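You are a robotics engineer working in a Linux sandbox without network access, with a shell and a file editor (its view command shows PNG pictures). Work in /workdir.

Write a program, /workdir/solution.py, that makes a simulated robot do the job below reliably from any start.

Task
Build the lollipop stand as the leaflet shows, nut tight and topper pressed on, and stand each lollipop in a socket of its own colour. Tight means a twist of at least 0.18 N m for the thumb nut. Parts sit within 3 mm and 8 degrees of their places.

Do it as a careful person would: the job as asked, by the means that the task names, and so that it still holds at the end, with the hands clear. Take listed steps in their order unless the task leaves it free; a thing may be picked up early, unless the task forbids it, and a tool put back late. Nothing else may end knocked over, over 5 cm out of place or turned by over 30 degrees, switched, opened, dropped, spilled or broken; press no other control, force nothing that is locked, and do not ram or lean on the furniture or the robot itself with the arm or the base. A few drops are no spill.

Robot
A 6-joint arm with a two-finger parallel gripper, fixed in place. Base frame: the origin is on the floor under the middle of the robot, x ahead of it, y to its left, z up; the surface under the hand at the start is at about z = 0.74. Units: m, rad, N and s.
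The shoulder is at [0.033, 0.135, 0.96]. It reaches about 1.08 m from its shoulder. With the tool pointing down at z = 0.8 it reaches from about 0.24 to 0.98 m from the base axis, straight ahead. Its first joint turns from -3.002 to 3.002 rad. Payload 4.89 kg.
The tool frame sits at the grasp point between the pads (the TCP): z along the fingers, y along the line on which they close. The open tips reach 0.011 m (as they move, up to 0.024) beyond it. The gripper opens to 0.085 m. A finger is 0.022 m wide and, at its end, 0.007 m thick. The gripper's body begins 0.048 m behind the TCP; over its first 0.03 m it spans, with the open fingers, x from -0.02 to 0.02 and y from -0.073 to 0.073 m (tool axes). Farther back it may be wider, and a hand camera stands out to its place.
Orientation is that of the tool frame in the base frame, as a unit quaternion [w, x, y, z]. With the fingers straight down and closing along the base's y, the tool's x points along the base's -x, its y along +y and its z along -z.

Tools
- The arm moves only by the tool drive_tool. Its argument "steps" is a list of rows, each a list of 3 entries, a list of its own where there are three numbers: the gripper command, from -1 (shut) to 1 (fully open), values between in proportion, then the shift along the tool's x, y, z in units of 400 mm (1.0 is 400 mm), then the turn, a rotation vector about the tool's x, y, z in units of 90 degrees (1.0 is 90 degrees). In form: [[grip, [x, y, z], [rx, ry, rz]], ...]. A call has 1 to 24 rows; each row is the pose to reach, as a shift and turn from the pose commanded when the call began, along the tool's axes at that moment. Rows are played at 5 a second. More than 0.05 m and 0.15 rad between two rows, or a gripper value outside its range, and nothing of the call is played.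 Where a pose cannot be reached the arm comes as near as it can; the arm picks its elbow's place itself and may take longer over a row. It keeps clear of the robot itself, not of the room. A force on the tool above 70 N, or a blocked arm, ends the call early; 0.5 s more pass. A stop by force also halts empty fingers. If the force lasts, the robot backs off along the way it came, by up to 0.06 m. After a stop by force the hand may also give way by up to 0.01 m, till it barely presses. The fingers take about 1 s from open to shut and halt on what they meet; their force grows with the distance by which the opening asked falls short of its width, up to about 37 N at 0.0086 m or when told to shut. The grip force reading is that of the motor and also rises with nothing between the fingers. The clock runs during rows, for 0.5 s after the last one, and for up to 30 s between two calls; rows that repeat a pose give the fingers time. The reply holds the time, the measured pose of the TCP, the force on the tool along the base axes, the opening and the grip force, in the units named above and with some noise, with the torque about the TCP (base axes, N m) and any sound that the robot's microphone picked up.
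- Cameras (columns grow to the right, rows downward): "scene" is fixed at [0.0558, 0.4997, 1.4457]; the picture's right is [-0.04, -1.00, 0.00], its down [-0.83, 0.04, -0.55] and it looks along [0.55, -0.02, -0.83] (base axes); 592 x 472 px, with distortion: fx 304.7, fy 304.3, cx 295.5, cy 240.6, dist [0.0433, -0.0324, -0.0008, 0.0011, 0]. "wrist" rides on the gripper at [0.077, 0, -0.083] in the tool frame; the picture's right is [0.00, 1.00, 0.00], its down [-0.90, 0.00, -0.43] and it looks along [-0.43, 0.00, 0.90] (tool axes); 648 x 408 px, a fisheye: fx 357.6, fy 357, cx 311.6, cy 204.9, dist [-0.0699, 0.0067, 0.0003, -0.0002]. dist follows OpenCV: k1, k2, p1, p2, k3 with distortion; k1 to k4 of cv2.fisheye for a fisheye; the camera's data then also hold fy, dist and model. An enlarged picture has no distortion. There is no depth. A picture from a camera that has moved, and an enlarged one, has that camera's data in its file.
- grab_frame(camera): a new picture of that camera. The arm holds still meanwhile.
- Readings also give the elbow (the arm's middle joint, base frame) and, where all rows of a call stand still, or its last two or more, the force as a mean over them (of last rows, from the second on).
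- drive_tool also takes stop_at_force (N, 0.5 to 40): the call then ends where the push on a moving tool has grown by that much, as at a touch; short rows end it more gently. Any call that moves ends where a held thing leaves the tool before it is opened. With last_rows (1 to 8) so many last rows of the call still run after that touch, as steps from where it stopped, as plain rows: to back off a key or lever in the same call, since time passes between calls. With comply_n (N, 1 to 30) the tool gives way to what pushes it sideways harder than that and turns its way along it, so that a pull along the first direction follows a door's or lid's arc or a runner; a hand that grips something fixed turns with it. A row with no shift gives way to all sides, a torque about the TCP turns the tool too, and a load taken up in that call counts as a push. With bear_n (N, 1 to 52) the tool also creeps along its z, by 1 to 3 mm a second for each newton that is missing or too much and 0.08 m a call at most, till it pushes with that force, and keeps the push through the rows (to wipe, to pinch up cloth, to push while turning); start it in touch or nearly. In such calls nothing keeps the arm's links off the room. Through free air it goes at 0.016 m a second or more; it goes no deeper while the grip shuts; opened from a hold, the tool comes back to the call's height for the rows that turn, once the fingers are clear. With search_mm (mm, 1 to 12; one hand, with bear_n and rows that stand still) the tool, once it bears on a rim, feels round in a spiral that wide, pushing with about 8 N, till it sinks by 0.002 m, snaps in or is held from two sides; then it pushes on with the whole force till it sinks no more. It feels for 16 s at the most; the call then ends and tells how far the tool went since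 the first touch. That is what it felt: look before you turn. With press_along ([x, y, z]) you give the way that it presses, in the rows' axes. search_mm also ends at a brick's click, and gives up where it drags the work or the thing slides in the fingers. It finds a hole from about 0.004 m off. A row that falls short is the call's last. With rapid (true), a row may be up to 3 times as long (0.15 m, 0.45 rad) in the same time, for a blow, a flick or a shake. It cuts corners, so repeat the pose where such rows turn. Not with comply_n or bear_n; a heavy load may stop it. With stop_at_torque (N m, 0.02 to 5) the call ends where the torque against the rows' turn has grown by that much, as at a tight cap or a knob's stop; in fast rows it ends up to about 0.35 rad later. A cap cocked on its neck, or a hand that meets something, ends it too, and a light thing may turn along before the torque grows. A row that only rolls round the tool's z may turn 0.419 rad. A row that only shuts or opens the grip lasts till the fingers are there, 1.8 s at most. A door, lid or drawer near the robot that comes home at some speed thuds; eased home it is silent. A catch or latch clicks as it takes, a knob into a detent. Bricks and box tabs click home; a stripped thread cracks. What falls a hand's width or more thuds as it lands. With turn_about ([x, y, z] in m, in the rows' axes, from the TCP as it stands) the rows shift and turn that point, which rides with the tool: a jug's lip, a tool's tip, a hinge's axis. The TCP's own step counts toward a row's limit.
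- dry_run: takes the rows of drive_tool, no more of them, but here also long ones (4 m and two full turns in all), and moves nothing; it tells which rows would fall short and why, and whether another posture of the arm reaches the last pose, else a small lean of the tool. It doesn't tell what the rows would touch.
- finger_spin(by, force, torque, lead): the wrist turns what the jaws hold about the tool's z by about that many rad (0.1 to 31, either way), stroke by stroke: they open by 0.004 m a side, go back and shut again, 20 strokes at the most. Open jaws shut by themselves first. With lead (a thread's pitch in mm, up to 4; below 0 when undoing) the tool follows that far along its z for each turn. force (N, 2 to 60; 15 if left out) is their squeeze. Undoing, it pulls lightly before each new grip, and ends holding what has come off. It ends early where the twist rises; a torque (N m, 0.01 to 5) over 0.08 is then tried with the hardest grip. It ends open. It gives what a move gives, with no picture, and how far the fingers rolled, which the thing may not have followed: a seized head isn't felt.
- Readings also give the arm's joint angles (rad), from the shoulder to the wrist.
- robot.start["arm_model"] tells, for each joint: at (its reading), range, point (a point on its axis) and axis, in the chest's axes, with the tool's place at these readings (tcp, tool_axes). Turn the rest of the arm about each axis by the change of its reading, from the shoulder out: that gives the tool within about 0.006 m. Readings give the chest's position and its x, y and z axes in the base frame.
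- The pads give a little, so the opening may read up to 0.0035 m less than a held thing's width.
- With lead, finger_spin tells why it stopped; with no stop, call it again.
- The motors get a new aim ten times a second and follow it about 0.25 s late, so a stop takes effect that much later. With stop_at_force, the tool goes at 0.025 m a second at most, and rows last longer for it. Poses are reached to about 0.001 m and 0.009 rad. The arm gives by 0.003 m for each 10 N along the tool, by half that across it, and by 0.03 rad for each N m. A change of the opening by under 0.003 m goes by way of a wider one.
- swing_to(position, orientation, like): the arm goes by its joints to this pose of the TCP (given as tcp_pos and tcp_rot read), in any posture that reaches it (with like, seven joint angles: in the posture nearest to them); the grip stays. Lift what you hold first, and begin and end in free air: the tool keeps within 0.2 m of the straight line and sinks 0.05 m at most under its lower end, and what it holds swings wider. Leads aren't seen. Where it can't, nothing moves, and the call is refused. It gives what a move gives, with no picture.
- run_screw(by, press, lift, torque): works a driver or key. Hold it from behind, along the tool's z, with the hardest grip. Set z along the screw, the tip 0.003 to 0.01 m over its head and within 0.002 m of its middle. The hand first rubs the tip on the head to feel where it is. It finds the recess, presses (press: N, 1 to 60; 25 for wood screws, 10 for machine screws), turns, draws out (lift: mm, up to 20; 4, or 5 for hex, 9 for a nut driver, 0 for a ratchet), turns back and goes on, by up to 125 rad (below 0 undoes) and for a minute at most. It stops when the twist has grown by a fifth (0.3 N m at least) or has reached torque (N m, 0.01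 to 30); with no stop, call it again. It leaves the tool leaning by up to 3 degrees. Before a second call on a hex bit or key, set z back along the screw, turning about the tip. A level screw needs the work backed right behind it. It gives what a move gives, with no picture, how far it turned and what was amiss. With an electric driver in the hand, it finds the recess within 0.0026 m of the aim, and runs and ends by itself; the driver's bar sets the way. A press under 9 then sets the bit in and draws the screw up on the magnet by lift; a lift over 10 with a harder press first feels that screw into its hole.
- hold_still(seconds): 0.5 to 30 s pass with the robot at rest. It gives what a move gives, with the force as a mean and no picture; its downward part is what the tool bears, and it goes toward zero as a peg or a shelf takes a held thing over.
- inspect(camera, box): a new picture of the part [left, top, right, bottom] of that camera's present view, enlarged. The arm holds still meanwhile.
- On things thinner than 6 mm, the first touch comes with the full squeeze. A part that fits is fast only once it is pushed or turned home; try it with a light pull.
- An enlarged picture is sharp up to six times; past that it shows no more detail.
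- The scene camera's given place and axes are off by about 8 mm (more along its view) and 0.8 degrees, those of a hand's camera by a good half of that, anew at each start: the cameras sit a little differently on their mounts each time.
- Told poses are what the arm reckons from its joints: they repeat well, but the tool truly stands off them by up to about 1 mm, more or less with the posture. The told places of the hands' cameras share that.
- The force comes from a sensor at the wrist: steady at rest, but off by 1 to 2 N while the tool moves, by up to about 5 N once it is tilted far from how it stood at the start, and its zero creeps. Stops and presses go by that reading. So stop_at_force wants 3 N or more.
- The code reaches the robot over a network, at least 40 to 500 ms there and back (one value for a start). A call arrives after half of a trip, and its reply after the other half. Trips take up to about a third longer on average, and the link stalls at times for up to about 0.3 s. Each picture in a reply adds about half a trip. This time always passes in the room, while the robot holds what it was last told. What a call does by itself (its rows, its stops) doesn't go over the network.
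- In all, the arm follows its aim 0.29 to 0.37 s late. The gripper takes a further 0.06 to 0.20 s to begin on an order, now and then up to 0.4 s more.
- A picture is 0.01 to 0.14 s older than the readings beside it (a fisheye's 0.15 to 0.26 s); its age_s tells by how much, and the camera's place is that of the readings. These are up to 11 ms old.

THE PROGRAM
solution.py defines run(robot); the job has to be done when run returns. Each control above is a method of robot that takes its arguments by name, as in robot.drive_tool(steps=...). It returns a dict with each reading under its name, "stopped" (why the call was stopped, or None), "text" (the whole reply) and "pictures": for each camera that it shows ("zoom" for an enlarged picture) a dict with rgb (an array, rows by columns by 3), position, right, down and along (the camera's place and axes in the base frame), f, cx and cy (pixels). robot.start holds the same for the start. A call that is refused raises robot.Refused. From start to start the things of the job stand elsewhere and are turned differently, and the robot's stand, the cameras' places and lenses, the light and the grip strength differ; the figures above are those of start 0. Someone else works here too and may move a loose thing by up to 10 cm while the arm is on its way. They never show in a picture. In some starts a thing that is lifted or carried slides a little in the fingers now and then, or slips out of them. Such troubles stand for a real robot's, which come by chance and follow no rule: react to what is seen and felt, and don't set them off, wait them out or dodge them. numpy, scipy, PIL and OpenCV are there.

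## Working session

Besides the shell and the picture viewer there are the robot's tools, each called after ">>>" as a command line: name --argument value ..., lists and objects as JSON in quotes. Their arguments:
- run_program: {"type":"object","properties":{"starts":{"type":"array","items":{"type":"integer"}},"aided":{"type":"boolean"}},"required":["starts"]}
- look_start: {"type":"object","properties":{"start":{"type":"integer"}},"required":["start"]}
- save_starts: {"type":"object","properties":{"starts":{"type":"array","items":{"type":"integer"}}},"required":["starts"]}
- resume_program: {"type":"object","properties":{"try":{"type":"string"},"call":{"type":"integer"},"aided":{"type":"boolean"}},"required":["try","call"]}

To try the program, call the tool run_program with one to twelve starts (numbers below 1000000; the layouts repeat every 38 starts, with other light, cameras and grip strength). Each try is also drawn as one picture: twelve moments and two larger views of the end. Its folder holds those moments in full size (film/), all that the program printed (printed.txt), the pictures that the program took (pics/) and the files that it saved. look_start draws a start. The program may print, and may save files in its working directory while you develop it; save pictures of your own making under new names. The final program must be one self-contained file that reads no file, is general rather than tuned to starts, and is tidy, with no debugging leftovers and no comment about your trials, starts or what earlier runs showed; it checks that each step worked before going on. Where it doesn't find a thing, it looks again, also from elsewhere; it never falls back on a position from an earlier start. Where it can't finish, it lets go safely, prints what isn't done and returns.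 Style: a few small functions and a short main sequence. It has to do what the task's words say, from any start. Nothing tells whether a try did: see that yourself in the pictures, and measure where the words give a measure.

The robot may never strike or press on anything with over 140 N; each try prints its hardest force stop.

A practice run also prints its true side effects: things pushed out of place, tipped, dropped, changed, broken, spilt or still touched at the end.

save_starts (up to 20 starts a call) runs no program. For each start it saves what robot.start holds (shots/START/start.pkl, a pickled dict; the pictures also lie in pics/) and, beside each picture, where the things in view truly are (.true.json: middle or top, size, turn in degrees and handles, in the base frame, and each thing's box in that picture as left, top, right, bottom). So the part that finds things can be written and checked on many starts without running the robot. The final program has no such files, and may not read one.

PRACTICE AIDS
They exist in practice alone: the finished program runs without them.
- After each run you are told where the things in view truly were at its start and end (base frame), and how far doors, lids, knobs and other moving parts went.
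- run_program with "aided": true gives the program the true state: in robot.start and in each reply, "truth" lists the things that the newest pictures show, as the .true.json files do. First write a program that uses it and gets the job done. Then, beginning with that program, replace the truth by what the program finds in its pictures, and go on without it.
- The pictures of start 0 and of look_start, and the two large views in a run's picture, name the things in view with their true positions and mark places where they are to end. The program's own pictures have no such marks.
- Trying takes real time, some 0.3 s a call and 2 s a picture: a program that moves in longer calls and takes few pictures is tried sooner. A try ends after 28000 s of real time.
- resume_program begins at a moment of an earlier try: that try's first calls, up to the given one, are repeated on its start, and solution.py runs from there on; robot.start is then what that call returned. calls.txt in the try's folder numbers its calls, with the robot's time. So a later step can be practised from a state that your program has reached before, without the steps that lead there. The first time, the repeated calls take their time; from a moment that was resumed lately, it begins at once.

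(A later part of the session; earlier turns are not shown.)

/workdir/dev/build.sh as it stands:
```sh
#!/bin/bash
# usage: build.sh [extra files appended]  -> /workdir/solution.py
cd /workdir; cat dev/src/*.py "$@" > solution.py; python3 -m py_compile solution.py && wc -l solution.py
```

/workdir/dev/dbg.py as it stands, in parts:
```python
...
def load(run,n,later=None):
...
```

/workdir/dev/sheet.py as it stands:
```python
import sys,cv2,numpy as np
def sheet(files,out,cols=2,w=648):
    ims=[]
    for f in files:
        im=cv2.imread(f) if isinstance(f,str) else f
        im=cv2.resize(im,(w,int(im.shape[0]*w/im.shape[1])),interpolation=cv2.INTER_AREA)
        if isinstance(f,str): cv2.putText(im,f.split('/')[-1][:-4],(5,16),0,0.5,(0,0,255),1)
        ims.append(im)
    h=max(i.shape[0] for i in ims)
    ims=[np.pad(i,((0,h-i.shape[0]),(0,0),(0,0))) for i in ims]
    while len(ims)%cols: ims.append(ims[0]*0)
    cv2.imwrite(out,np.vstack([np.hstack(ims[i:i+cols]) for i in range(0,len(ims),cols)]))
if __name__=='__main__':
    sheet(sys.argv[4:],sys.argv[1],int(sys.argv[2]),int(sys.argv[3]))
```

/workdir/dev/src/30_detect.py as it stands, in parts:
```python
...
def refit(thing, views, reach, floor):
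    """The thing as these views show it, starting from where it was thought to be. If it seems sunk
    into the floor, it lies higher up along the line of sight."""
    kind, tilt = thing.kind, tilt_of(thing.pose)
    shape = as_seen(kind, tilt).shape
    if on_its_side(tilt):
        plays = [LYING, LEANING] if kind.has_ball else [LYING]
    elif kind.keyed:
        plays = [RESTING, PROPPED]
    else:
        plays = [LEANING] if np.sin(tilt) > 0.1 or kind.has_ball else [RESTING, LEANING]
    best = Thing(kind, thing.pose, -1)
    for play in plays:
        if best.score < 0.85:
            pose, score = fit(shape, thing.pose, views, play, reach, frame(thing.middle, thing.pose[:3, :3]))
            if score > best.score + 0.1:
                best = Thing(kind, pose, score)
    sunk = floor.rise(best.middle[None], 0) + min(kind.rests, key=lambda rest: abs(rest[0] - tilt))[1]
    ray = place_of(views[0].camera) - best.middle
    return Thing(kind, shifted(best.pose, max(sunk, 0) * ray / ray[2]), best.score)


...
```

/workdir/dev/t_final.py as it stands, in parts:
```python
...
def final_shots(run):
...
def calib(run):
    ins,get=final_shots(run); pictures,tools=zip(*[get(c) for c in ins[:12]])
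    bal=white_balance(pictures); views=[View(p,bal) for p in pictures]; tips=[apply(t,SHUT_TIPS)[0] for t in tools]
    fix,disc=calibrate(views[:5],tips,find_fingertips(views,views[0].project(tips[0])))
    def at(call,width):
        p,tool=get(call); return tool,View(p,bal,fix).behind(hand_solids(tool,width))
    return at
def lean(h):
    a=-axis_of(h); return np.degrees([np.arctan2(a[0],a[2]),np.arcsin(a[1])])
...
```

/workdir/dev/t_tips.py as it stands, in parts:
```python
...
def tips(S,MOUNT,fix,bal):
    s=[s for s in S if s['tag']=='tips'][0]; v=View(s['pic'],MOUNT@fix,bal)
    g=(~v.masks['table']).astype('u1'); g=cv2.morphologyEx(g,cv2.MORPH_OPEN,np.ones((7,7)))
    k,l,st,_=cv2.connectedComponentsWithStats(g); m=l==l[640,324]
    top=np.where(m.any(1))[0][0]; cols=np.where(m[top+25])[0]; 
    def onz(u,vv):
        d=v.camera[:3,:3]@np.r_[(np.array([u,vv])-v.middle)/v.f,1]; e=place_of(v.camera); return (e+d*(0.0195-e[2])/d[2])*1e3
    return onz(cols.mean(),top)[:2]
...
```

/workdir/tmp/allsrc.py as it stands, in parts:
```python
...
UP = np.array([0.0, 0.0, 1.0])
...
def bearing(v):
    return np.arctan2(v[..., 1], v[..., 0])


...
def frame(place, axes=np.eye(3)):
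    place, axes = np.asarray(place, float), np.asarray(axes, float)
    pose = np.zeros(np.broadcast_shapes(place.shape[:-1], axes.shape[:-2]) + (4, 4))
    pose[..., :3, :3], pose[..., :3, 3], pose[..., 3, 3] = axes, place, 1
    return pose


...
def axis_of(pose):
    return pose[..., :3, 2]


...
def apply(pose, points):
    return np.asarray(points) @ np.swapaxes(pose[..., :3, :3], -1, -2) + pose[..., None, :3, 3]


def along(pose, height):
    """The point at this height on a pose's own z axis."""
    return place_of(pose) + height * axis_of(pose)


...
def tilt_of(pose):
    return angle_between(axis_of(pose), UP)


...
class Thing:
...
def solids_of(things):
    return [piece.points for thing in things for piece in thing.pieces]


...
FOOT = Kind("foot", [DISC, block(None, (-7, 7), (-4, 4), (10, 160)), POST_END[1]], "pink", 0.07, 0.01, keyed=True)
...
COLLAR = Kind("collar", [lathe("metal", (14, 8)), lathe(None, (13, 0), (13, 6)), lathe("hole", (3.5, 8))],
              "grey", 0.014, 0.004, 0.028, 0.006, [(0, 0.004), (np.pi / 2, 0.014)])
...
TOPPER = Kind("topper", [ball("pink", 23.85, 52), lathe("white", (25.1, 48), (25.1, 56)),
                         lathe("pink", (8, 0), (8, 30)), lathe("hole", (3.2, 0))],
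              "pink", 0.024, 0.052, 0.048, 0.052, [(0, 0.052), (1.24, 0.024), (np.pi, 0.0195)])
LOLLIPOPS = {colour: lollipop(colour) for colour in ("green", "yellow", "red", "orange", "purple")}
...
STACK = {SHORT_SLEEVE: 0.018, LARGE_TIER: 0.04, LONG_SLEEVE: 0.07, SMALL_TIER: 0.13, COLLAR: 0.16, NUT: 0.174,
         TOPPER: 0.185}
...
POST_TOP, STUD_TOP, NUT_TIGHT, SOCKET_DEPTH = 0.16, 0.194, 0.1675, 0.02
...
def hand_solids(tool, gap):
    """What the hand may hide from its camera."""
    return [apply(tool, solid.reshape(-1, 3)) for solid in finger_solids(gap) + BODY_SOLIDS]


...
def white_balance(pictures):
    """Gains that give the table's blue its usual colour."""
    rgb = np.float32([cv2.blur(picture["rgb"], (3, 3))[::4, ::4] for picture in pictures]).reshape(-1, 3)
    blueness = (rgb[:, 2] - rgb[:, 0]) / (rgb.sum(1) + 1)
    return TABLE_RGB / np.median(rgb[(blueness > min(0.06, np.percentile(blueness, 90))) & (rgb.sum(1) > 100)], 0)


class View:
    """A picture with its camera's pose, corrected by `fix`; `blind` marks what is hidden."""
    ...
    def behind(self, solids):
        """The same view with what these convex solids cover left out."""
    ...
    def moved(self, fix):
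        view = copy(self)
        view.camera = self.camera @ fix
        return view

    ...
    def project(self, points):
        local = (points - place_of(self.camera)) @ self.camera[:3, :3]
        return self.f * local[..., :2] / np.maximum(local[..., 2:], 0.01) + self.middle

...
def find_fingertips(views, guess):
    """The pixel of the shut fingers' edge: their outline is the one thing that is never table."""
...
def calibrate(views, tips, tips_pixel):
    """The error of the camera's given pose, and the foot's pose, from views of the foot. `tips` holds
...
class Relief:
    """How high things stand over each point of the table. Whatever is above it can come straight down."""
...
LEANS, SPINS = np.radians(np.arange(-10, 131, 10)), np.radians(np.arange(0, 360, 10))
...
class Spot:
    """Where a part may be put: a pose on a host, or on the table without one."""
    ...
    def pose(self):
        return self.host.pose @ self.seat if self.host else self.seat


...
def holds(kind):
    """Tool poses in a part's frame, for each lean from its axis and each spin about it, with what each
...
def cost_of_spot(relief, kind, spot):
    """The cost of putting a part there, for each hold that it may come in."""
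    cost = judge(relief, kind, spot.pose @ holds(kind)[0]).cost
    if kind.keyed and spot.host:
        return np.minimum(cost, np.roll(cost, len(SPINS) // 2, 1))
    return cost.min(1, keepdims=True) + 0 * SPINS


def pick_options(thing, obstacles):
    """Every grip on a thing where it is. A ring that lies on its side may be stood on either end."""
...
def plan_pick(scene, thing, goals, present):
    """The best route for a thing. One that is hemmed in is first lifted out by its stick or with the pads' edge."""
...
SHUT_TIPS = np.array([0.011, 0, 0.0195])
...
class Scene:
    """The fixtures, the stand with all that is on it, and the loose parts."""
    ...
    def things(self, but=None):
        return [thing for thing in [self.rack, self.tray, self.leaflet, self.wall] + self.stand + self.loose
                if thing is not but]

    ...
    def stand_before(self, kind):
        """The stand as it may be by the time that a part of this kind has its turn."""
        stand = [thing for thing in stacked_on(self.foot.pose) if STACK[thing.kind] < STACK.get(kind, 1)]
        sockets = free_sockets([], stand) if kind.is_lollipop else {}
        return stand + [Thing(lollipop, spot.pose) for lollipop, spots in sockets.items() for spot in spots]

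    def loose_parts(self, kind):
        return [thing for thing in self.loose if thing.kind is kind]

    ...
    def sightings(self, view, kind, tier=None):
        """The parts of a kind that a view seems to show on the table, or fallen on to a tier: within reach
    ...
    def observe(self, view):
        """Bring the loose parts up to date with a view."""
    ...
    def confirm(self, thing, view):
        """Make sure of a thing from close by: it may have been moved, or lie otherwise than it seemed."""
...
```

```bash
cd /workdir/dev && cat > t_f5.py <<'E'
from t_final import *
ins,get=final_shots('046_start3829'); pictures,tools=zip(*[get(c) for c in ins[:12]])
bal=white_balance(pictures); views=[View(p,bal) for p in pictures]; tips=[apply(t,SHUT_TIPS)[0] for t in tools]
fix,disc=calibrate(views[:5],tips,find_fingertips(views,views[0].project(tips[0])))
sc=Scene([v.moved(fix).behind(hand_solids(t,0)) for v,t in zip(views,tools)],Thing(FOOT,disc)); at=calib('046_start3829')
t=sc.loose_parts(COLLAR)[0]
tool,v=at(138,.046); sc.confirm(t,v)
sc.loose=[x for x in sc.loose if x.kind not in list(STACK)[:4]]; sc.stand+=sc.stand_before(COLLAR)
obst=solids_of(sc.things(but=t)); picks=pick_options(t,obst); goal=Spot(frame(STACK[COLLAR]*UP),sc.foot,STUD_TOP-STACK[COLLAR])
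on=cost_of_spot(Relief(obst),COLLAR,goal)
ideal=t.pose@holds(COLLAR)[0]
for i,l in enumerate(LEANS[:8]):
    j=picks.cost[0,i].argmin(); print(round(np.degrees(l)),'pick',picks.cost[0,i,j].round(2),'rise',((picks.tool[0,i,j]-ideal[i,j])[2,3]*1e3).round(1),'put',on[i,0].round(2))
g,spots=plan_pick(sc,t,[goal],tool); h=inv(g.tool)@t.pose; print(g.cost,lean(h),along(h,.004)*1e3,len(spots))
E
python3 t_f5.py
```

```text
-10 pick inf rise 1000.0 put 0.07
0 pick inf rise 1000.0 put 0.01
10 pick inf rise 1000.0 put 0.07
20 pick 2.0 rise 0.0 put 0.26
30 pick 1.07 rise 0.5 put 0.57
40 pick 1.22 rise 1.9 put 1.0
50 pick 1.31 rise 0.0 put 1.56
60 pick 1.71 rise 0.0 put inf
2.1294936521899435 [30. -0.] [ 6.3  0.1 24.3] 1
```

```bash
cd /workdir/dev && sed -i 's/plays = \[LYING, LEANING\] if kind.has_ball else \[LYING\]/plays = [LYING, LEANING] if kind is TOPPER else [LYING]/' src/30_detect.py && cat t_surv.py | head -30 && cat > t_f6.py <<'E'
from t_final import *
for run in ('046_start3824','046_start3829','044_start3059'):
    ins,get=final_shots(run); pictures,tools=zip(*[get(c) for c in ins[:12]])
    bal=white_balance(pictures); views=[View(p,bal) for p in pictures]; tips=[apply(t,SHUT_TIPS)[0] for t in tools]
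    fix,disc=calibrate(views[:5],tips,find_fingertips(views,views[0].project(tips[0])))
    sc=Scene([v.moved(fix).behind(hand_solids(t,0)) for v,t in zip(views,tools)],Thing(FOOT,disc)); at=calib(run)
    print(run,[(t.middle*1e3,round(np.degrees(tilt_of(t.pose))),round(t.score,2)) for t in sc.loose_parts(TOPPER)],len(sc.loose))
    if '3824' in run:
        sc.loose=[x for x in sc.loose if x.kind not in STACK]; sc.stand+=sc.stand_before(TOPPER)
        for c in (284,286,288):
            tool,v=at(c,0); sc.observe(v); print(c,[(t.middle*1e3,round(np.degrees(tilt_of(t.pose))),round(t.score,2)) for t in sc.loose_parts(TOPPER)])
        t=sc.loose_parts(TOPPER)[0]; sc.confirm(t,v); print(t.middle*1e3,np.degrees(tilt_of(t.pose)))
        g,spots=plan_pick(sc,t,[Spot(frame(STACK[TOPPER]*UP),sc.foot,STUD_TOP-STACK[TOPPER])],tool); print(g.cost,lean(inv(g.tool)@t.pose),len(spots))
E
python3 t_f6.py
```

```text
from t_mem import *
import dbg
dbg.find_post=lambda arm,disc:Thing(FOOT,disc)
def truth(start):
    d=json.load(open(glob.glob(f'/workdir/shots/{start}/pics/*scene*.true.json')[0])); return d['things'] if isinstance(d,dict) else d
def check(run):
    arm,sc=offline_survey(run); T=[t for t in truth(int(run.split('start')[1])) if t['name']!='stand foot']; used=set(); out=''
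    for t in T:
        c=[(np.linalg.norm(along(x.pose,x.kind.length/2)-t['centre']),i) for i,x in enumerate(sc.loose) if t['name'] in x.kind.name]
        d,i=min(c,default=(9,0))
        if d<0.012: used.add(i)
        else: out+=f" MISS {t['name']} {t['centre'][:2]} d={d*1e3:.0f}"
    for i,x in enumerate(sc.loose):
        if i not in used and (x.score<0.8 or any(t['name'] in x.kind.name for t in T)): out+=f' EXTRA {x.kind.name} {(x.middle*1e3).round()} {x.score:.2f}'
    print(run,len(sc.loose),[k.name for k in LOOSE if sc.missing(k)],out,flush=True)
if __name__=='__main__':
    for r in sys.argv[1:]: check(r)
046_start3824 [(array([115.5, 568. , 793.7]), 1, 0.99)] 17
284 [(array([-36.4, 790.1, 765.4]), 49, 0.6)]
286 [(array([-36.4, 790.1, 765.4]), 49, 0.6)]
288 [(array([-36.7, 790.4, 764.6]), 48, 0.84)]
[-36.7 790.5 764.4] 48.36054433814432
2.9103413775822378 [30. -0.] 1
046_start3829 [(array([607.3, 721.2, 793.1]), 0, 1.0)] 17
044_start3059 [(array([940.3, 189.1, 792. ]), 1, 1.0)] 17
```

```bash
cd /workdir && dev/build.sh && awk 'length>120' solution.py | wc -l && cp solution.py tmp/final_v11.py && cp -r dev/src tmp/src_v11 && md5sum solution.py
```

```text
1925 solution.py
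0
d282aaa4766d7dac55b857ae6b520796  solution.py
```

>>> run_program --starts '[4561,4563,4564,4592,4594,4595,4596,4597]'

```text
start 4561: the program ran to its end; ended at 1066 s after 528 calls; force stops 0; side effects: none; picture: runs/048_start4561/film.png
truly, at the start (base frame, m): stand foot middle [0.452, 0.401, 0.837], turned 125.0 degrees; large tier middle [0.301, 0.565, 0.755], turned 17.0 degrees; small tier middle [0.618, 0.821, 0.755], turned 8.0 degrees; short sleeve middle [0.137, 0.658, 0.751], turned 99.0 degrees; long sleeve middle [0.226, 0.875, 0.77], turned 177.0 degrees; lollipop middle [0.805, 0.402, 0.748], turned -123.0 degrees; lollipop middle [0.495, 0.625, 0.748], turned 100.0 degrees; lollipop middle [0.728, 0.379, 0.756], turned -174.0 degrees; lollipop middle [0.752, 0.51, 0.748], turned 11.0 degrees; lollipop middle [0.863, 0.373, 0.748], turned -166.0 degrees; lollipop middle [0.609, 0.23, 0.748], turned 2.0 degrees; lollipop middle [0.535, 0.292, 0.748], turned -94.0 degrees; lollipop middle [0.59, 0.543, 0.748], turned 134.0 degrees; lollipop middle [0.612, 0.467, 0.748], turned -10.0 degrees; lollipop middle [0.737, 0.213, 0.754], turned 124.0 degrees; thumb nut middle [0.165, 0.78, 0.747], turned -49.0 degrees
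truly, at the end (base frame, m): stand foot middle [0.452, 0.401, 0.837], turned 124.0 degrees; large tier middle [0.453, 0.401, 0.795], turned -59.0 degrees; small tier middle [0.452, 0.401, 0.884], turned -61.0 degrees; long sleeve middle [0.453, 0.401, 0.84], turned 136.0 degrees; collar middle [0.453, 0.401, 0.903], turned -30.0 degrees; lollipop middle [0.494, 0.336, 0.832], turned -12.0 degrees; lollipop middle [0.378, 0.401, 0.832], turned 86.0 degrees; lollipop middle [0.488, 0.47, 0.831], turned -3.0 degrees; lollipop middle [0.41, 0.465, 0.832], turned 27.0 degrees; lollipop middle [0.53, 0.404, 0.832], turned -24.0 degrees; lollipop middle [0.417, 0.333, 0.832], turned 157.0 degrees; lollipop middle [0.493, 0.388, 0.921], turned -125.0 degrees; lollipop middle [0.466, 0.441, 0.921], turned -26.0 degrees; lollipop middle [0.411, 0.411, 0.921], turned 65.0 degrees; lollipop middle [0.438, 0.358, 0.921], turned 133.0 degrees; thumb nut middle [0.452, 0.401, 0.914], turned 103.0 degrees

start 4563: the program ran to its end; ended at 1404 s after 602 calls; force stops 0; side effects: none; picture: runs/048_start4563/film.png
truly, at the start (base frame, m): stand foot middle [0.565, 0.511, 0.837], turned -48.0 degrees; large tier middle [0.364, 0.625, 0.755], turned -83.0 degrees; small tier middle [0.607, 0.694, 0.755], turned 156.0 degrees; short sleeve middle [0.171, 0.703, 0.751], turned 168.0 degrees; long sleeve middle [0.49, 0.897, 0.753], turned 78.0 degrees; collar middle [0.137, 0.652, 0.744], turned -143.0 degrees; lollipop middle [0.798, 0.465, 0.748], turned -172.0 degrees; lollipop middle [0.567, 0.325, 0.748], turned -137.0 degrees; lollipop middle [0.548, 0.193, 0.748], turned 52.0 degrees; lollipop middle [0.827, 0.33, 0.756], turned -119.0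 degrees; lollipop middle [0.717, 0.605, 0.748], turned 0.0 degrees; lollipop middle [0.726, 0.154, 0.748], turned 90.0 degrees; lollipop middle [0.926, 0.241, 0.748], turned 109.0 degrees; lollipop middle [0.641, 0.416, 0.748], turned 109.0 degrees; lollipop middle [0.634, 0.246, 0.748], turned 160.0 degrees; lollipop middle [0.869, 0.419, 0.748], turned 31.0 degrees
truly, at the end (base frame, m): stand foot middle [0.565, 0.511, 0.837], turned -49.0 degrees; large tier middle [0.565, 0.511, 0.795], turned -52.0 degrees; small tier middle [0.564, 0.511, 0.884], turned 126.0 degrees; collar middle [0.564, 0.511, 0.903], turned 153.0 degrees; lollipop middle [0.612, 0.453, 0.832], turned -138.0 degrees; lollipop middle [0.643, 0.519, 0.832], turned -106.0 degrees; lollipop middle [0.538, 0.439, 0.832], turned 163.0 degrees; lollipop middle [0.517, 0.57, 0.832], turned 23.0 degrees; lollipop middle [0.488, 0.5, 0.832], turned 114.0 degrees; lollipop middle [0.605, 0.502, 0.921], turned -118.0 degrees; lollipop middle [0.572, 0.555, 0.921], turned 32.0 degrees; lollipop middle [0.52, 0.515, 0.921], turned 103.0 degrees; lollipop middle [0.557, 0.47, 0.921], turned 129.0 degrees; thumb nut middle [0.565, 0.511, 0.914], turned 40.0 degrees; ball topper middle [0.565, 0.511, 0.963], turned 162.0 degrees

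start 4564: the program ran to its end; ended at 1296 s after 583 calls; force stops 0; side effects: none; picture: runs/048_start4564/film.png
truly, at the start (base frame, m): stand foot middle [0.615, -0.383, 0.837], turned -154.0 degrees; large tier middle [0.611, -0.101, 0.755], turned -90.0 degrees; small tier middle [0.837, -0.175, 0.755], turned -85.0 degrees; short sleeve middle [0.691, 0.13, 0.751], turned 31.0 degrees; long sleeve middle [0.688, -0.237, 0.77], turned -32.0 degrees; collar middle [0.404, -0.153, 0.744], turned 40.0 degrees; lollipop middle [0.733, -0.571, 0.752], turned 120.0 degrees; lollipop middle [0.681, -0.549, 0.756], turned -54.0 degrees; lollipop middle [0.45, -0.567, 0.748], turned 172.0 degrees; lollipop middle [0.701, -0.808, 0.748], turned -79.0 degrees; lollipop middle [0.624, -0.693, 0.756], turned -68.0 degrees; lollipop middle [0.474, -0.729, 0.748], turned 34.0 degrees; lollipop middle [0.836, -0.274, 0.748], turned -91.0 degrees; lollipop middle [0.458, -0.416, 0.748], turned 14.0 degrees; lollipop middle [0.78, -0.663, 0.748], turned -26.0 degrees; lollipop middle [0.767, -0.428, 0.748], turned 24.0 degrees
truly, at the end (base frame, m): stand foot middle [0.614, -0.382, 0.837], turned -157.0 degrees; large tier middle [0.614, -0.382, 0.795], turned -160.0 degrees; small tier middle [0.614, -0.382, 0.884], turned -162.0 degrees; long sleeve middle [0.614, -0.381, 0.84], turned -47.0 degrees; collar middle [0.614, -0.381, 0.903], turned 10.0 degrees; lollipop middle [0.543, -0.405, 0.832], turned 125.0 degrees; lollipop middle [0.63, -0.308, 0.831], turned -24.0 degrees; lollipop middle [0.558, -0.335, 0.832], turned 35.0 degrees; lollipop middle [0.685, -0.357, 0.832], turned -77.0 degrees; lollipop middle [0.602, -0.454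, 0.832], turned 136.0 degrees; lollipop middle [0.672, -0.431, 0.832], turned -106.0 degrees; lollipop middle [0.636, -0.344, 0.921], turned -6.0 degrees; lollipop middle [0.577, -0.36, 0.921], turned 74.0 degrees; lollipop middle [0.594, -0.418, 0.921], turned 134.0 degrees; lollipop middle [0.652, -0.403, 0.921], turned -127.0 degrees; thumb nut middle [0.614, -0.382, 0.914], turned 12.0 degrees

start 4592: the program ran to its end; ended at 1151 s after 509 calls; force stops 0; side effects: none; picture: runs/048_start4592/film.png
truly, at the start (base frame, m): stand foot middle [0.514, 0.396, 0.837], turned 115.0 degrees; large tier middle [0.329, 0.497, 0.755], turned 133.0 degrees; small tier middle [0.605, 0.666, 0.755], turned 36.0 degrees; short sleeve middle [0.27, 0.786, 0.751], turned -133.0 degrees; long sleeve middle [0.079, 0.568, 0.77], turned 94.0 degrees; collar middle [0.519, 0.721, 0.744], turned 158.0 degrees; lollipop middle [0.582, 0.145, 0.748], turned -167.0 degrees; lollipop middle [0.628, 0.525, 0.748], turned -65.0 degrees; lollipop middle [0.766, 0.078, 0.752], turned -5.0 degrees; lollipop middle [0.855, 0.275, 0.748], turned -145.0 degrees; lollipop middle [0.662, 0.481, 0.748], turned -119.0 degrees; lollipop middle [0.91, 0.168, 0.748], turned 55.0 degrees; lollipop middle [0.764, 0.191, 0.756], turned 120.0 degrees; lollipop middle [0.683, 0.244, 0.756], turned 21.0 degrees; lollipop middle [0.774, 0.393, 0.748], turned -73.0 degrees; lollipop middle [0.713, 0.12, 0.752], turned -110.0 degrees
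truly, at the end (base frame, m): large tier middle [0.514, 0.396, 0.795], turned 110.0 degrees; small tier middle [0.514, 0.396, 0.884], turned -71.0 degrees; collar middle [0.514, 0.395, 0.903], turned 116.0 degrees; lollipop middle [0.541, 0.327, 0.832], turned -175.0 degrees; lollipop middle [0.587, 0.384, 0.832], turned -84.0 degrees; lollipop middle [0.466, 0.337, 0.832], turned 155.0 degrees; lollipop middle [0.488, 0.467, 0.832], turned 46.0 degrees; lollipop middle [0.439, 0.411, 0.832], turned 105.0 degrees; lollipop middle [0.563, 0.453, 0.832], turned -25.0 degrees; lollipop middle [0.552, 0.378, 0.921], turned -95.0 degrees; lollipop middle [0.533, 0.436, 0.921], turned -27.0 degrees; lollipop middle [0.476, 0.415, 0.921], turned 83.0 degrees; lollipop middle [0.494, 0.358, 0.921], turned 128.0 degrees; thumb nut middle [0.514, 0.396, 0.914], turned 82.0 degrees; ball topper middle [0.514, 0.396, 0.963], turned -108.0 degrees

start 4594: the program ran to its end; ended at 1219 s after 486 calls; force stops 0; side effects: none; picture: runs/048_start4594/film.png
truly, at the start (base frame, m): stand foot middle [0.453, 0.356, 0.837], turned 39.0 degrees; large tier middle [0.287, 0.487, 0.755], turned 128.0 degrees; small tier middle [0.468, 0.594, 0.755], turned 26.0 degrees; short sleeve middle [0.08, 0.574, 0.751], turned -31.0 degrees; long sleeve middle [0.402, 0.694, 0.77], turned 67.0 degrees; lollipop middle [0.588, 0.317, 0.748], turned -76.0 degrees; lollipop middle [0.695, 0.055, 0.753], turned 168.0 degrees; lollipop middle [0.753, 0.352, 0.748], turned -134.0 degrees; lollipop middle [0.819, 0.147, 0.752], turned 41.0 degrees; lollipop middle [0.625, 0.522, 0.748], turned -86.0 degrees; lollipop middle [0.763, 0.298, 0.748], turned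 -122.0 degrees; lollipop middle [0.638, 0.383, 0.748], turned 51.0 degrees; lollipop middle [0.646, 0.446, 0.748], turned 74.0 degrees; lollipop middle [0.727, -0.044, 0.748], turned 79.0 degrees; lollipop middle [0.496, 0.129, 0.748], turned 121.0 degrees; thumb nut middle [0.59, 0.816, 0.747], turned 177.0 degrees
truly, at the end (base frame, m): stand foot middle [0.453, 0.356, 0.837], turned 38.0 degrees; large tier middle [0.453, 0.357, 0.795], turned 35.0 degrees; small tier middle [0.453, 0.356, 0.884], turned 33.0 degrees; long sleeve middle [0.453, 0.356, 0.84], turned 122.0 degrees; collar middle [0.452, 0.356, 0.903], turned 147.0 degrees; lollipop middle [0.516, 0.403, 0.832], turned -61.0 degrees; lollipop middle [0.447, 0.433, 0.832], turned 20.0 degrees; lollipop middle [0.382, 0.391, 0.832], turned 93.0 degrees; lollipop middle [0.391, 0.316, 0.832], turned 100.0 degrees; lollipop middle [0.457, 0.282, 0.832], turned 160.0 degrees; lollipop middle [0.523, 0.323, 0.832], turned 29.0 degrees; lollipop middle [0.441, 0.315, 0.921], turned 155.0 degrees; lollipop middle [0.493, 0.346, 0.921], turned -122.0 degrees; lollipop middle [0.459, 0.4, 0.921], turned -2.0 degrees; lollipop middle [0.409, 0.364, 0.921], turned 69.0 degrees; thumb nut middle [0.453, 0.356, 0.914], turned -12.0 degrees

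start 4595: the program ran to its end; ended at 1205 s after 592 calls; force stops 0; side effects: none; picture: runs/048_start4595/film.png
truly, at the start (base frame, m): stand foot middle [0.445, 0.34, 0.837], turned 150.0 degrees; large tier middle [0.236, 0.485, 0.755], turned -91.0 degrees; small tier middle [0.723, 0.672, 0.755], turned 39.0 degrees; short sleeve middle [0.192, 0.738, 0.755], turned 98.0 degrees; long sleeve middle [0.378, 0.789, 0.753], turned 48.0 degrees; collar middle [0.511, 0.654, 0.744], turned -21.0 degrees; lollipop middle [0.918, 0.245, 0.748], turned -114.0 degrees; lollipop middle [0.653, 0.501, 0.748], turned 17.0 degrees; lollipop middle [0.681, 0.347, 0.756], turned -22.0 degrees; lollipop middle [0.817, 0.39, 0.748], turned 94.0 degrees; lollipop middle [0.616, 0.591, 0.748], turned -22.0 degrees; lollipop middle [0.878, 0.141, 0.748], turned -69.0 degrees; lollipop middle [0.801, 0.298, 0.756], turned -133.0 degrees; lollipop middle [0.623, 0.139, 0.748], turned 99.0 degrees; lollipop middle [0.448, 0.546, 0.748], turned -91.0 degrees; lollipop middle [0.728, 0.265, 0.756], turned 9.0 degrees
truly, at the end (base frame, m): stand foot middle [0.445, 0.34, 0.837], turned 149.0 degrees; large tier middle [0.445, 0.34, 0.795], turned 145.0 degrees; small tier middle [0.445, 0.34, 0.884], turned -36.0 degrees; collar middle [0.445, 0.341, 0.903], turned -65.0 degrees; lollipop middle [0.506, 0.295, 0.832], turned -109.0 degrees; lollipop middle [0.374, 0.308, 0.832], turned 91.0 degrees; lollipop middle [0.435, 0.265, 0.831], turned -180.0 degrees; lollipop middle [0.385, 0.382, 0.832], turned 71.0 degrees; lollipop middle [0.513, 0.369, 0.832], turned -30.0 degrees; lollipop middle [0.452, 0.416, 0.832], turned -10.0 degrees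; lollipop middle [0.404, 0.334, 0.921], turned 79.0 degrees; lollipop middle [0.449, 0.297, 0.921], turned -162.0 degrees; lollipop middle [0.487, 0.344, 0.921], turned -96.0 degrees; lollipop middle [0.438, 0.384, 0.921], turned 30.0 degrees; thumb nut middle [0.445, 0.34, 0.914], turned -70.0 degrees; ball topper middle [0.445, 0.34, 0.963], turned 68.0 degrees

start 4596: the program ran to its end; ended at 1264 s after 549 calls; force stops 0; side effects: none; picture: runs/048_start4596/film.png
truly, at the start (base frame, m): stand foot middle [0.538, 0.496, 0.837], turned -40.0 degrees; large tier middle [0.268, 0.493, 0.755], turned -36.0 degrees; small tier middle [0.512, 0.698, 0.755], turned 142.0 degrees; short sleeve middle [0.154, 0.772, 0.751], turned 36.0 degrees; long sleeve middle [0.581, 0.813, 0.77], turned 84.0 degrees; collar middle [0.403, 0.787, 0.744], turned 3.0 degrees; lollipop middle [0.643, 0.147, 0.748], turned -113.0 degrees; lollipop middle [0.473, 0.327, 0.748], turned 138.0 degrees; lollipop middle [0.838, 0.103, 0.748], turned 20.0 degrees; lollipop middle [0.739, 0.398, 0.756], turned -132.0 degrees; lollipop middle [0.496, 0.279, 0.748], turned 135.0 degrees; lollipop middle [0.706, 0.435, 0.748], turned 122.0 degrees; lollipop middle [0.856, 0.375, 0.748], turned -94.0 degrees; lollipop middle [0.803, 0.425, 0.748], turned -146.0 degrees; lollipop middle [0.684, 0.552, 0.748], turned 9.0 degrees; lollipop middle [0.82, 0.311, 0.752], turned 163.0 degrees
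truly, at the end (base frame, m): large tier middle [0.538, 0.496, 0.795], turned -44.0 degrees; small tier middle [0.538, 0.496, 0.884], turned 134.0 degrees; collar middle [0.537, 0.495, 0.903], turned -41.0 degrees; lollipop middle [0.592, 0.445, 0.832], turned -139.0 degrees; lollipop middle [0.612, 0.517, 0.832], turned 71.0 degrees; lollipop middle [0.522, 0.42, 0.831], turned 150.0 degrees; lollipop middle [0.481, 0.55, 0.832], turned 71.0 degrees; lollipop middle [0.467, 0.475, 0.832], turned 89.0 degrees; lollipop middle [0.554, 0.569, 0.832], turned 20.0 degrees; lollipop middle [0.579, 0.494, 0.921], turned -140.0 degrees; lollipop middle [0.538, 0.454, 0.921], turned -160.0 degrees; lollipop middle [0.495, 0.499, 0.921], turned 79.0 degrees; lollipop middle [0.537, 0.537, 0.921], turned 79.0 degrees; thumb nut middle [0.538, 0.496, 0.914], turned 94.0 degrees; ball topper middle [0.538, 0.496, 0.963], turned 151.0 degrees

start 4597: the program ran to its end; ended at 1417 s after 600 calls; force stops 0; side effects: none; picture: runs/048_start4597/film.png
truly, at the start (base frame, m): stand foot middle [0.613, 0.439, 0.837], turned 64.0 degrees; large tier middle [0.281, 0.406, 0.755], turned -60.0 degrees; small tier middle [0.609, 0.705, 0.755], turned -80.0 degrees; short sleeve middle [0.143, 0.644, 0.751], turned -3.0 degrees; long sleeve middle [0.454, 0.641, 0.77], turned 8.0 degrees; collar middle [0.125, 0.551, 0.744], turned -147.0 degrees; lollipop middle [0.79, 0.398, 0.748], turned -102.0 degrees; lollipop middle [0.574, 0.127, 0.748], turned 114.0 degrees; lollipop middle [0.48, 0.175, 0.748], turned 98.0 degrees; lollipop middle [0.747, 0.255, 0.756], turned -34.0 degrees; lollipop middle [0.434, 0.328, 0.748], turned 137.0 degrees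; lollipop middle [0.819, 0.202, 0.756], turned 10.0 degrees; lollipop middle [0.553, 0.105, 0.748], turned -76.0 degrees; lollipop middle [0.911, 0.268, 0.748], turned -151.0 degrees; lollipop middle [0.566, 0.296, 0.748], turned 56.0 degrees; lollipop middle [0.7, 0.319, 0.756], turned 116.0 degrees
truly, at the end (base frame, m): stand foot middle [0.613, 0.438, 0.837], turned 63.0 degrees; large tier middle [0.613, 0.438, 0.795], turned -120.0 degrees; small tier middle [0.613, 0.438, 0.884], turned -122.0 degrees; long sleeve middle [0.613, 0.438, 0.84], turned 57.0 degrees; collar middle [0.613, 0.437, 0.903], turned 132.0 degrees; lollipop middle [0.577, 0.37, 0.832], turned 175.0 degrees; lollipop middle [0.649, 0.374, 0.832], turned -135.0 degrees; lollipop middle [0.54, 0.438, 0.831], turned 115.0 degrees; lollipop middle [0.648, 0.504, 0.832], turned -36.0 degrees; lollipop middle [0.577, 0.505, 0.832], turned 46.0 degrees; lollipop middle [0.69, 0.44, 0.832], turned -65.0 degrees; lollipop middle [0.6, 0.483, 0.921], turned 3.0 degrees; lollipop middle [0.654, 0.447, 0.921], turned -88.0 degrees; lollipop middle [0.621, 0.397, 0.921], turned 173.0 degrees; lollipop middle [0.57, 0.428, 0.921], turned 113.0 degrees; thumb nut middle [0.613, 0.438, 0.914], turned 111.0 degrees
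```

```bash
cd /workdir && for d in runs/048_start*; do echo "$d: [$(cat $d/printed.txt)]"; done; cd dev && cat t_end.py && python3 t_end.py 048
```

```text
runs/048_start4561: []
runs/048_start4563: []
runs/048_start4564: []
runs/048_start4592: []
runs/048_start4594: []
runs/048_start4595: []
runs/048_start4596: []
runs/048_start4597: []
from dbg import *
ims=[]
for d in sorted(glob.glob(f'/workdir/runs/{sys.argv[1]}_*')):
    run=os.path.basename(d); fs=sorted(glob.glob(d+'/pics/*zoom*.png')+glob.glob(d+'/pics/*wrist*.png'))
    for f in (fs[-4],fs[-2]):
        im=cv2.imread(f); im=np.clip(im*(110/np.median(im)),0,255).astype('u1')
        cv2.putText(im,run.split('start')[1],(130,120),0,1.2,(0,0,255),3)
        ims.append(im[80:440,130:490] if f is fs[-4] else im[270:550,170:450])
sheet([cv2.resize(i,(300,300)) for i in ims],'/workdir/tmp/a.png',4,300)
```

View /workdir/tmp/a.png

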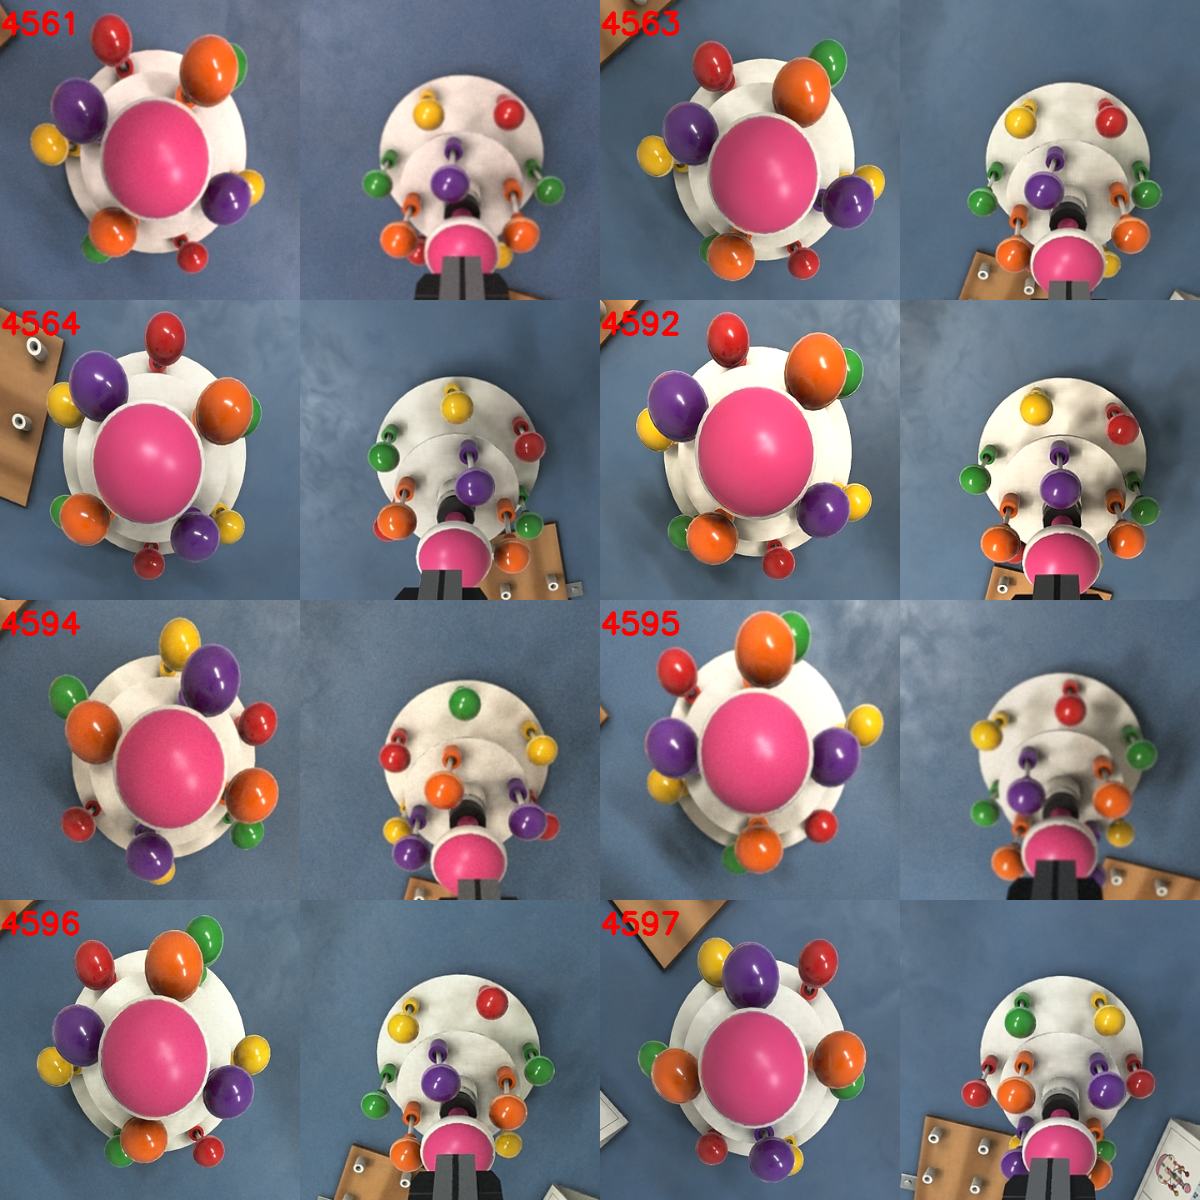

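```bash
cd /workdir; ls runs/048_start4563 runs/048_start4563/film; sed -n '1,6p;140,150p' runs/048_start4563/calls.txt; for d in runs/048_start*; do echo $d $(awk '{print $NF}' $d/calls.txt | sort | uniq -c | tr '\n' ' '); done; cat dev/t_sheet.py
```

```text
runs/048_start4563:
calls.txt
film
film.png
pics
printed.txt
solution.py

runs/048_start4563/film:
00_0s.png
01_42s.png
02_98s.png
03_131s.png
04_186s.png
05_263s.png
06_366s.png
07_639s.png
08_888s.png
09_1040s.png
10_1217s.png
11_1404s.png
1 5.0 s drive_tool
2 7.0 s drive_tool
3 7.2 s inspect
4 10.6 s drive_tool
5 10.8 s inspect
6 14.6 s drive_tool
140 335.9 s drive_tool
141 336.2 s inspect
142 340.9 s drive_tool
143 341.3 s inspect
144 343.2 s drive_tool
145 347.7 s drive_tool
146 349.5 s drive_tool
147 351.1 s drive_tool
148 351.4 s inspect
149 356.1 s drive_tool
150 356.4 s inspect
runs/048_start4561 394 drive_tool 3 finger_spin 6 hold_still 125 inspect
runs/048_start4563 452 drive_tool 3 finger_spin 6 hold_still 141 inspect
runs/048_start4564 424 drive_tool 3 finger_spin 6 hold_still 150 inspect
runs/048_start4592 375 drive_tool 3 finger_spin 6 hold_still 125 inspect
runs/048_start4594 356 drive_tool 3 finger_spin 5 hold_still 122 inspect
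runs/048_start4595 436 drive_tool 3 finger_spin 5 hold_still 148 inspect
runs/048_start4596 395 drive_tool 3 finger_spin 6 hold_still 145 inspect
runs/048_start4597 453 drive_tool 3 finger_spin 5 hold_still 139 inspect
import sys,glob,re,cv2,numpy as np
from sheet import sheet
run='/workdir/runs/'+sys.argv[1]; a,b=int(sys.argv[2]),int(sys.argv[3])
pics=sorted(glob.glob(run+'/pics/*_zoom.png'),key=lambda f:int(re.search(r'(\d+)_zoom',f)[1]))
ins=[c for c in (l.split() for l in open(run+'/calls.txt')) if c[-1]=='inspect']
ims=[]
for p,c in zip(pics,ins):
    if a<=int(c[0])<=b:
        im=cv2.imread(p); im=cv2.resize(im,(300,int(im.shape[0]*300/im.shape[1])),interpolation=cv2.INTER_AREA)
        cv2.putText(im,f"{c[0]} {c[1]}",(5,16),0,0.5,(0,255,255),1); ims.append(im)
sheet(ims,'/workdir/tmp/'+(sys.argv[4] if len(sys.argv)>4 else 'a')+'.png',5,300)
```

```bash
cd /workdir/dev && cat > t_rev.py <<'E'
import sys,glob,re,json,cv2,numpy as np
from sheet import sheet
ims=[]
for run in sorted(glob.glob(f'/workdir/runs/{sys.argv[1]}_*')):
    pics=sorted(glob.glob(run+'/pics/*_zoom.png'),key=lambda f:int(re.search(r'(\d+)_zoom',f)[1]))
    ins=[c for c in (l.split() for l in open(run+'/calls.txt')) if c[-1]=='inspect']
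    A=np.array([json.load(open(p[:-3]+'json'))['along'] for p in pics])
    spins=[int(l.split()[0]) for l in open(run+'/calls.txt') if 'finger_spin' in l]
    rev=[i for i in range(6,len(A)-4) if abs(A[i:i+5]-A[:5]).max()<0.25]
    nut=next((i for i in rev if spins and int(ins[i][0])>spins[-1]),None)
    extra=[i for i in rev[:-1] if i!=nut]
    print(run[-9:],'reviews at calls',[ins[i][0] for i in rev],'extra',[ins[i][0] for i in extra])
    for i in extra:
        for j in (i-3,i-2,i-1,i+1,i+3):
            im=cv2.imread(pics[j]); im=cv2.resize(im,(300,170),interpolation=cv2.INTER_AREA)
            cv2.putText(im,f"{run[-4:]} {ins[j][0]} {ins[j][1]}",(5,16),0,0.5,(0,255,255),1); ims.append(im)
if ims: sheet(ims,'/workdir/tmp/a.png',5,300)
E
python3 t_rev.py 048
```

```text
start4561 reviews at calls ['255', '520'] extra []
start4563 reviews at calls ['293', '594'] extra []
start4564 reviews at calls ['38', '253', '267', '575'] extra ['38', '267']
start4592 reviews at calls ['216', '501'] extra []
start4594 reviews at calls ['207', '478'] extra []
start4595 reviews at calls ['329', '584'] extra []
start4596 reviews at calls ['202', '298', '318', '481', '541'] extra ['298', '318', '481']
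start4597 reviews at calls ['39', '291', '592'] extra ['39']
```

View /workdir/tmp/a.png

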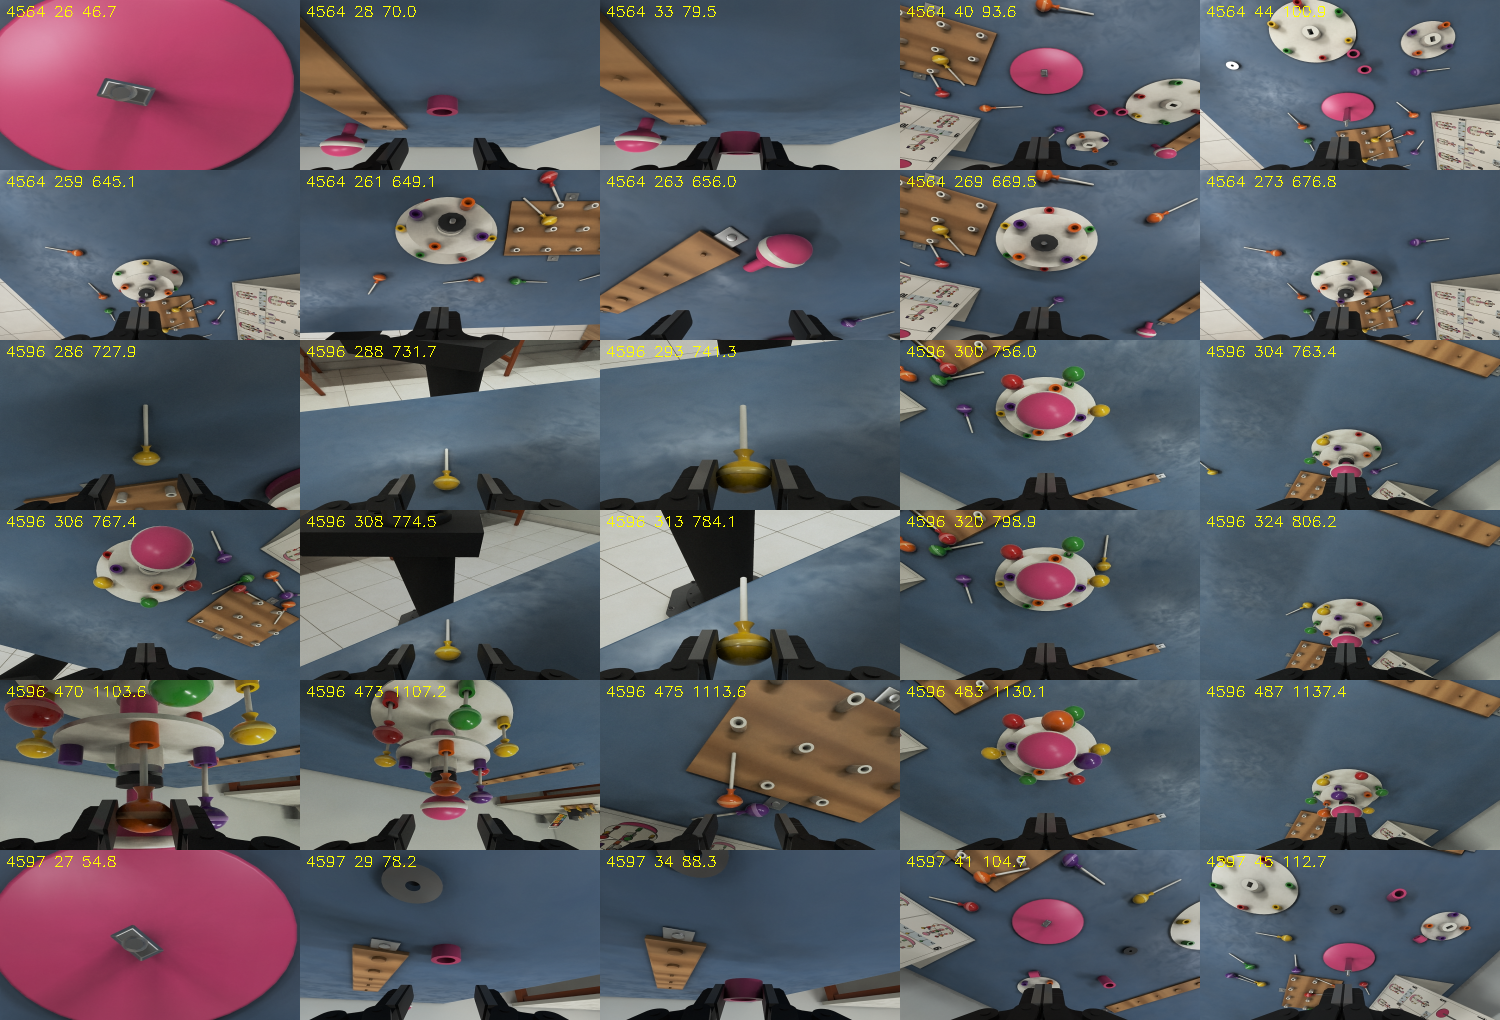

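>>> save_starts --starts '[4564,4596]'

```text
shots/4564: start.pkl, pics/000_scene.true.json, pics/000_wrist.true.json
shots/4596: start.pkl, pics/000_scene.true.json, pics/000_wrist.true.json
```

```bash
cd /workdir/dev && cat > t_f7.py <<'E'
from t_final import *
def desc(ts): return [(t.middle*1e3,round(np.degrees(tilt_of(t.pose))),round(np.degrees(bearing(axis_of(t.pose)))),round(t.score,2)) for t in ts]
for run,K,calls in (('048_start4564',TOPPER,[(28,.045),(38,0),(40,0),(42,0),(44,0),(46,0),(253,0),(255,0),(257,0),(259,0),(261,0),(263,.066),(269,0),(277,.066)]),('048_start4596',LOLLIPOPS['orange'],[(475,.045)])):
    ins,get=final_shots(run); pictures,tools=zip(*[get(c) for c in ins[:12]])
    bal=white_balance(pictures); views=[View(p,bal) for p in pictures]; tips=[apply(t,SHUT_TIPS)[0] for t in tools]
    fix,disc=calibrate(views[:5],tips,find_fingertips(views,views[0].project(tips[0])))
    sc=Scene([v.moved(fix).behind(hand_solids(t,0)) for v,t in zip(views,tools)],Thing(FOOT,disc)); at=calib(run)
    print(run,desc(sc.loose_parts(K)))
    for c,w in calls:
        if c in ins:
            tool,v=at(c,w); print(c,desc(sc.sightings(v,K)))
E
python3 t_f7.py; grep -h -A12 topper /workdir/shots/4564/pics/*scene*.true.json | tr -d ' \n' | cut -c1-300; sed -n '261,268p' /workdir/runs/048_start4564/calls.txt; sed -n '473,482p' /workdir/runs/048_start4596/calls.txt
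```

```text
048_start4564 [(array([787.4,   1.4, 792.7]), 1, -10, 0.98)]
28 []
38 []
40 [(array([787.1,   1.9, 792. ]), 1, -94, 0.94)]
42 []
44 []
46 []
253 []
255 [(array([787.6,   2.9, 792. ]), 3, -106, 0.85)]
257 []
259 []
261 []
263 [(array([842.6,  10.2, 765.6]), 71, 13, 0.93)]
269 []
048_start4596 [(array([830. , 345.1, 755.9]), 86, 74, 0.98), (array([786.2, 454.9, 754.3]), 84, 121, 0.96)]
475 [(array([845.4, 338.6, 755.1]), 82, 69, 0.93)]
261 649.1 s inspect
262 655.8 s drive_tool
263 656.0 s inspect
264 657.5 s drive_tool
265 662.4 s drive_tool
266 666.0 s drive_tool
267 666.2 s inspect
268 669.4 s drive_tool
473 1107.2 s inspect
474 1113.5 s drive_tool
475 1113.6 s inspect
476 1115.8 s drive_tool
477 1119.3 s drive_tool
478 1120.6 s drive_tool
479 1125.5 s drive_tool
480 1126.5 s drive_tool
481 1126.7 s inspect
482 1129.9 s drive_tool
```

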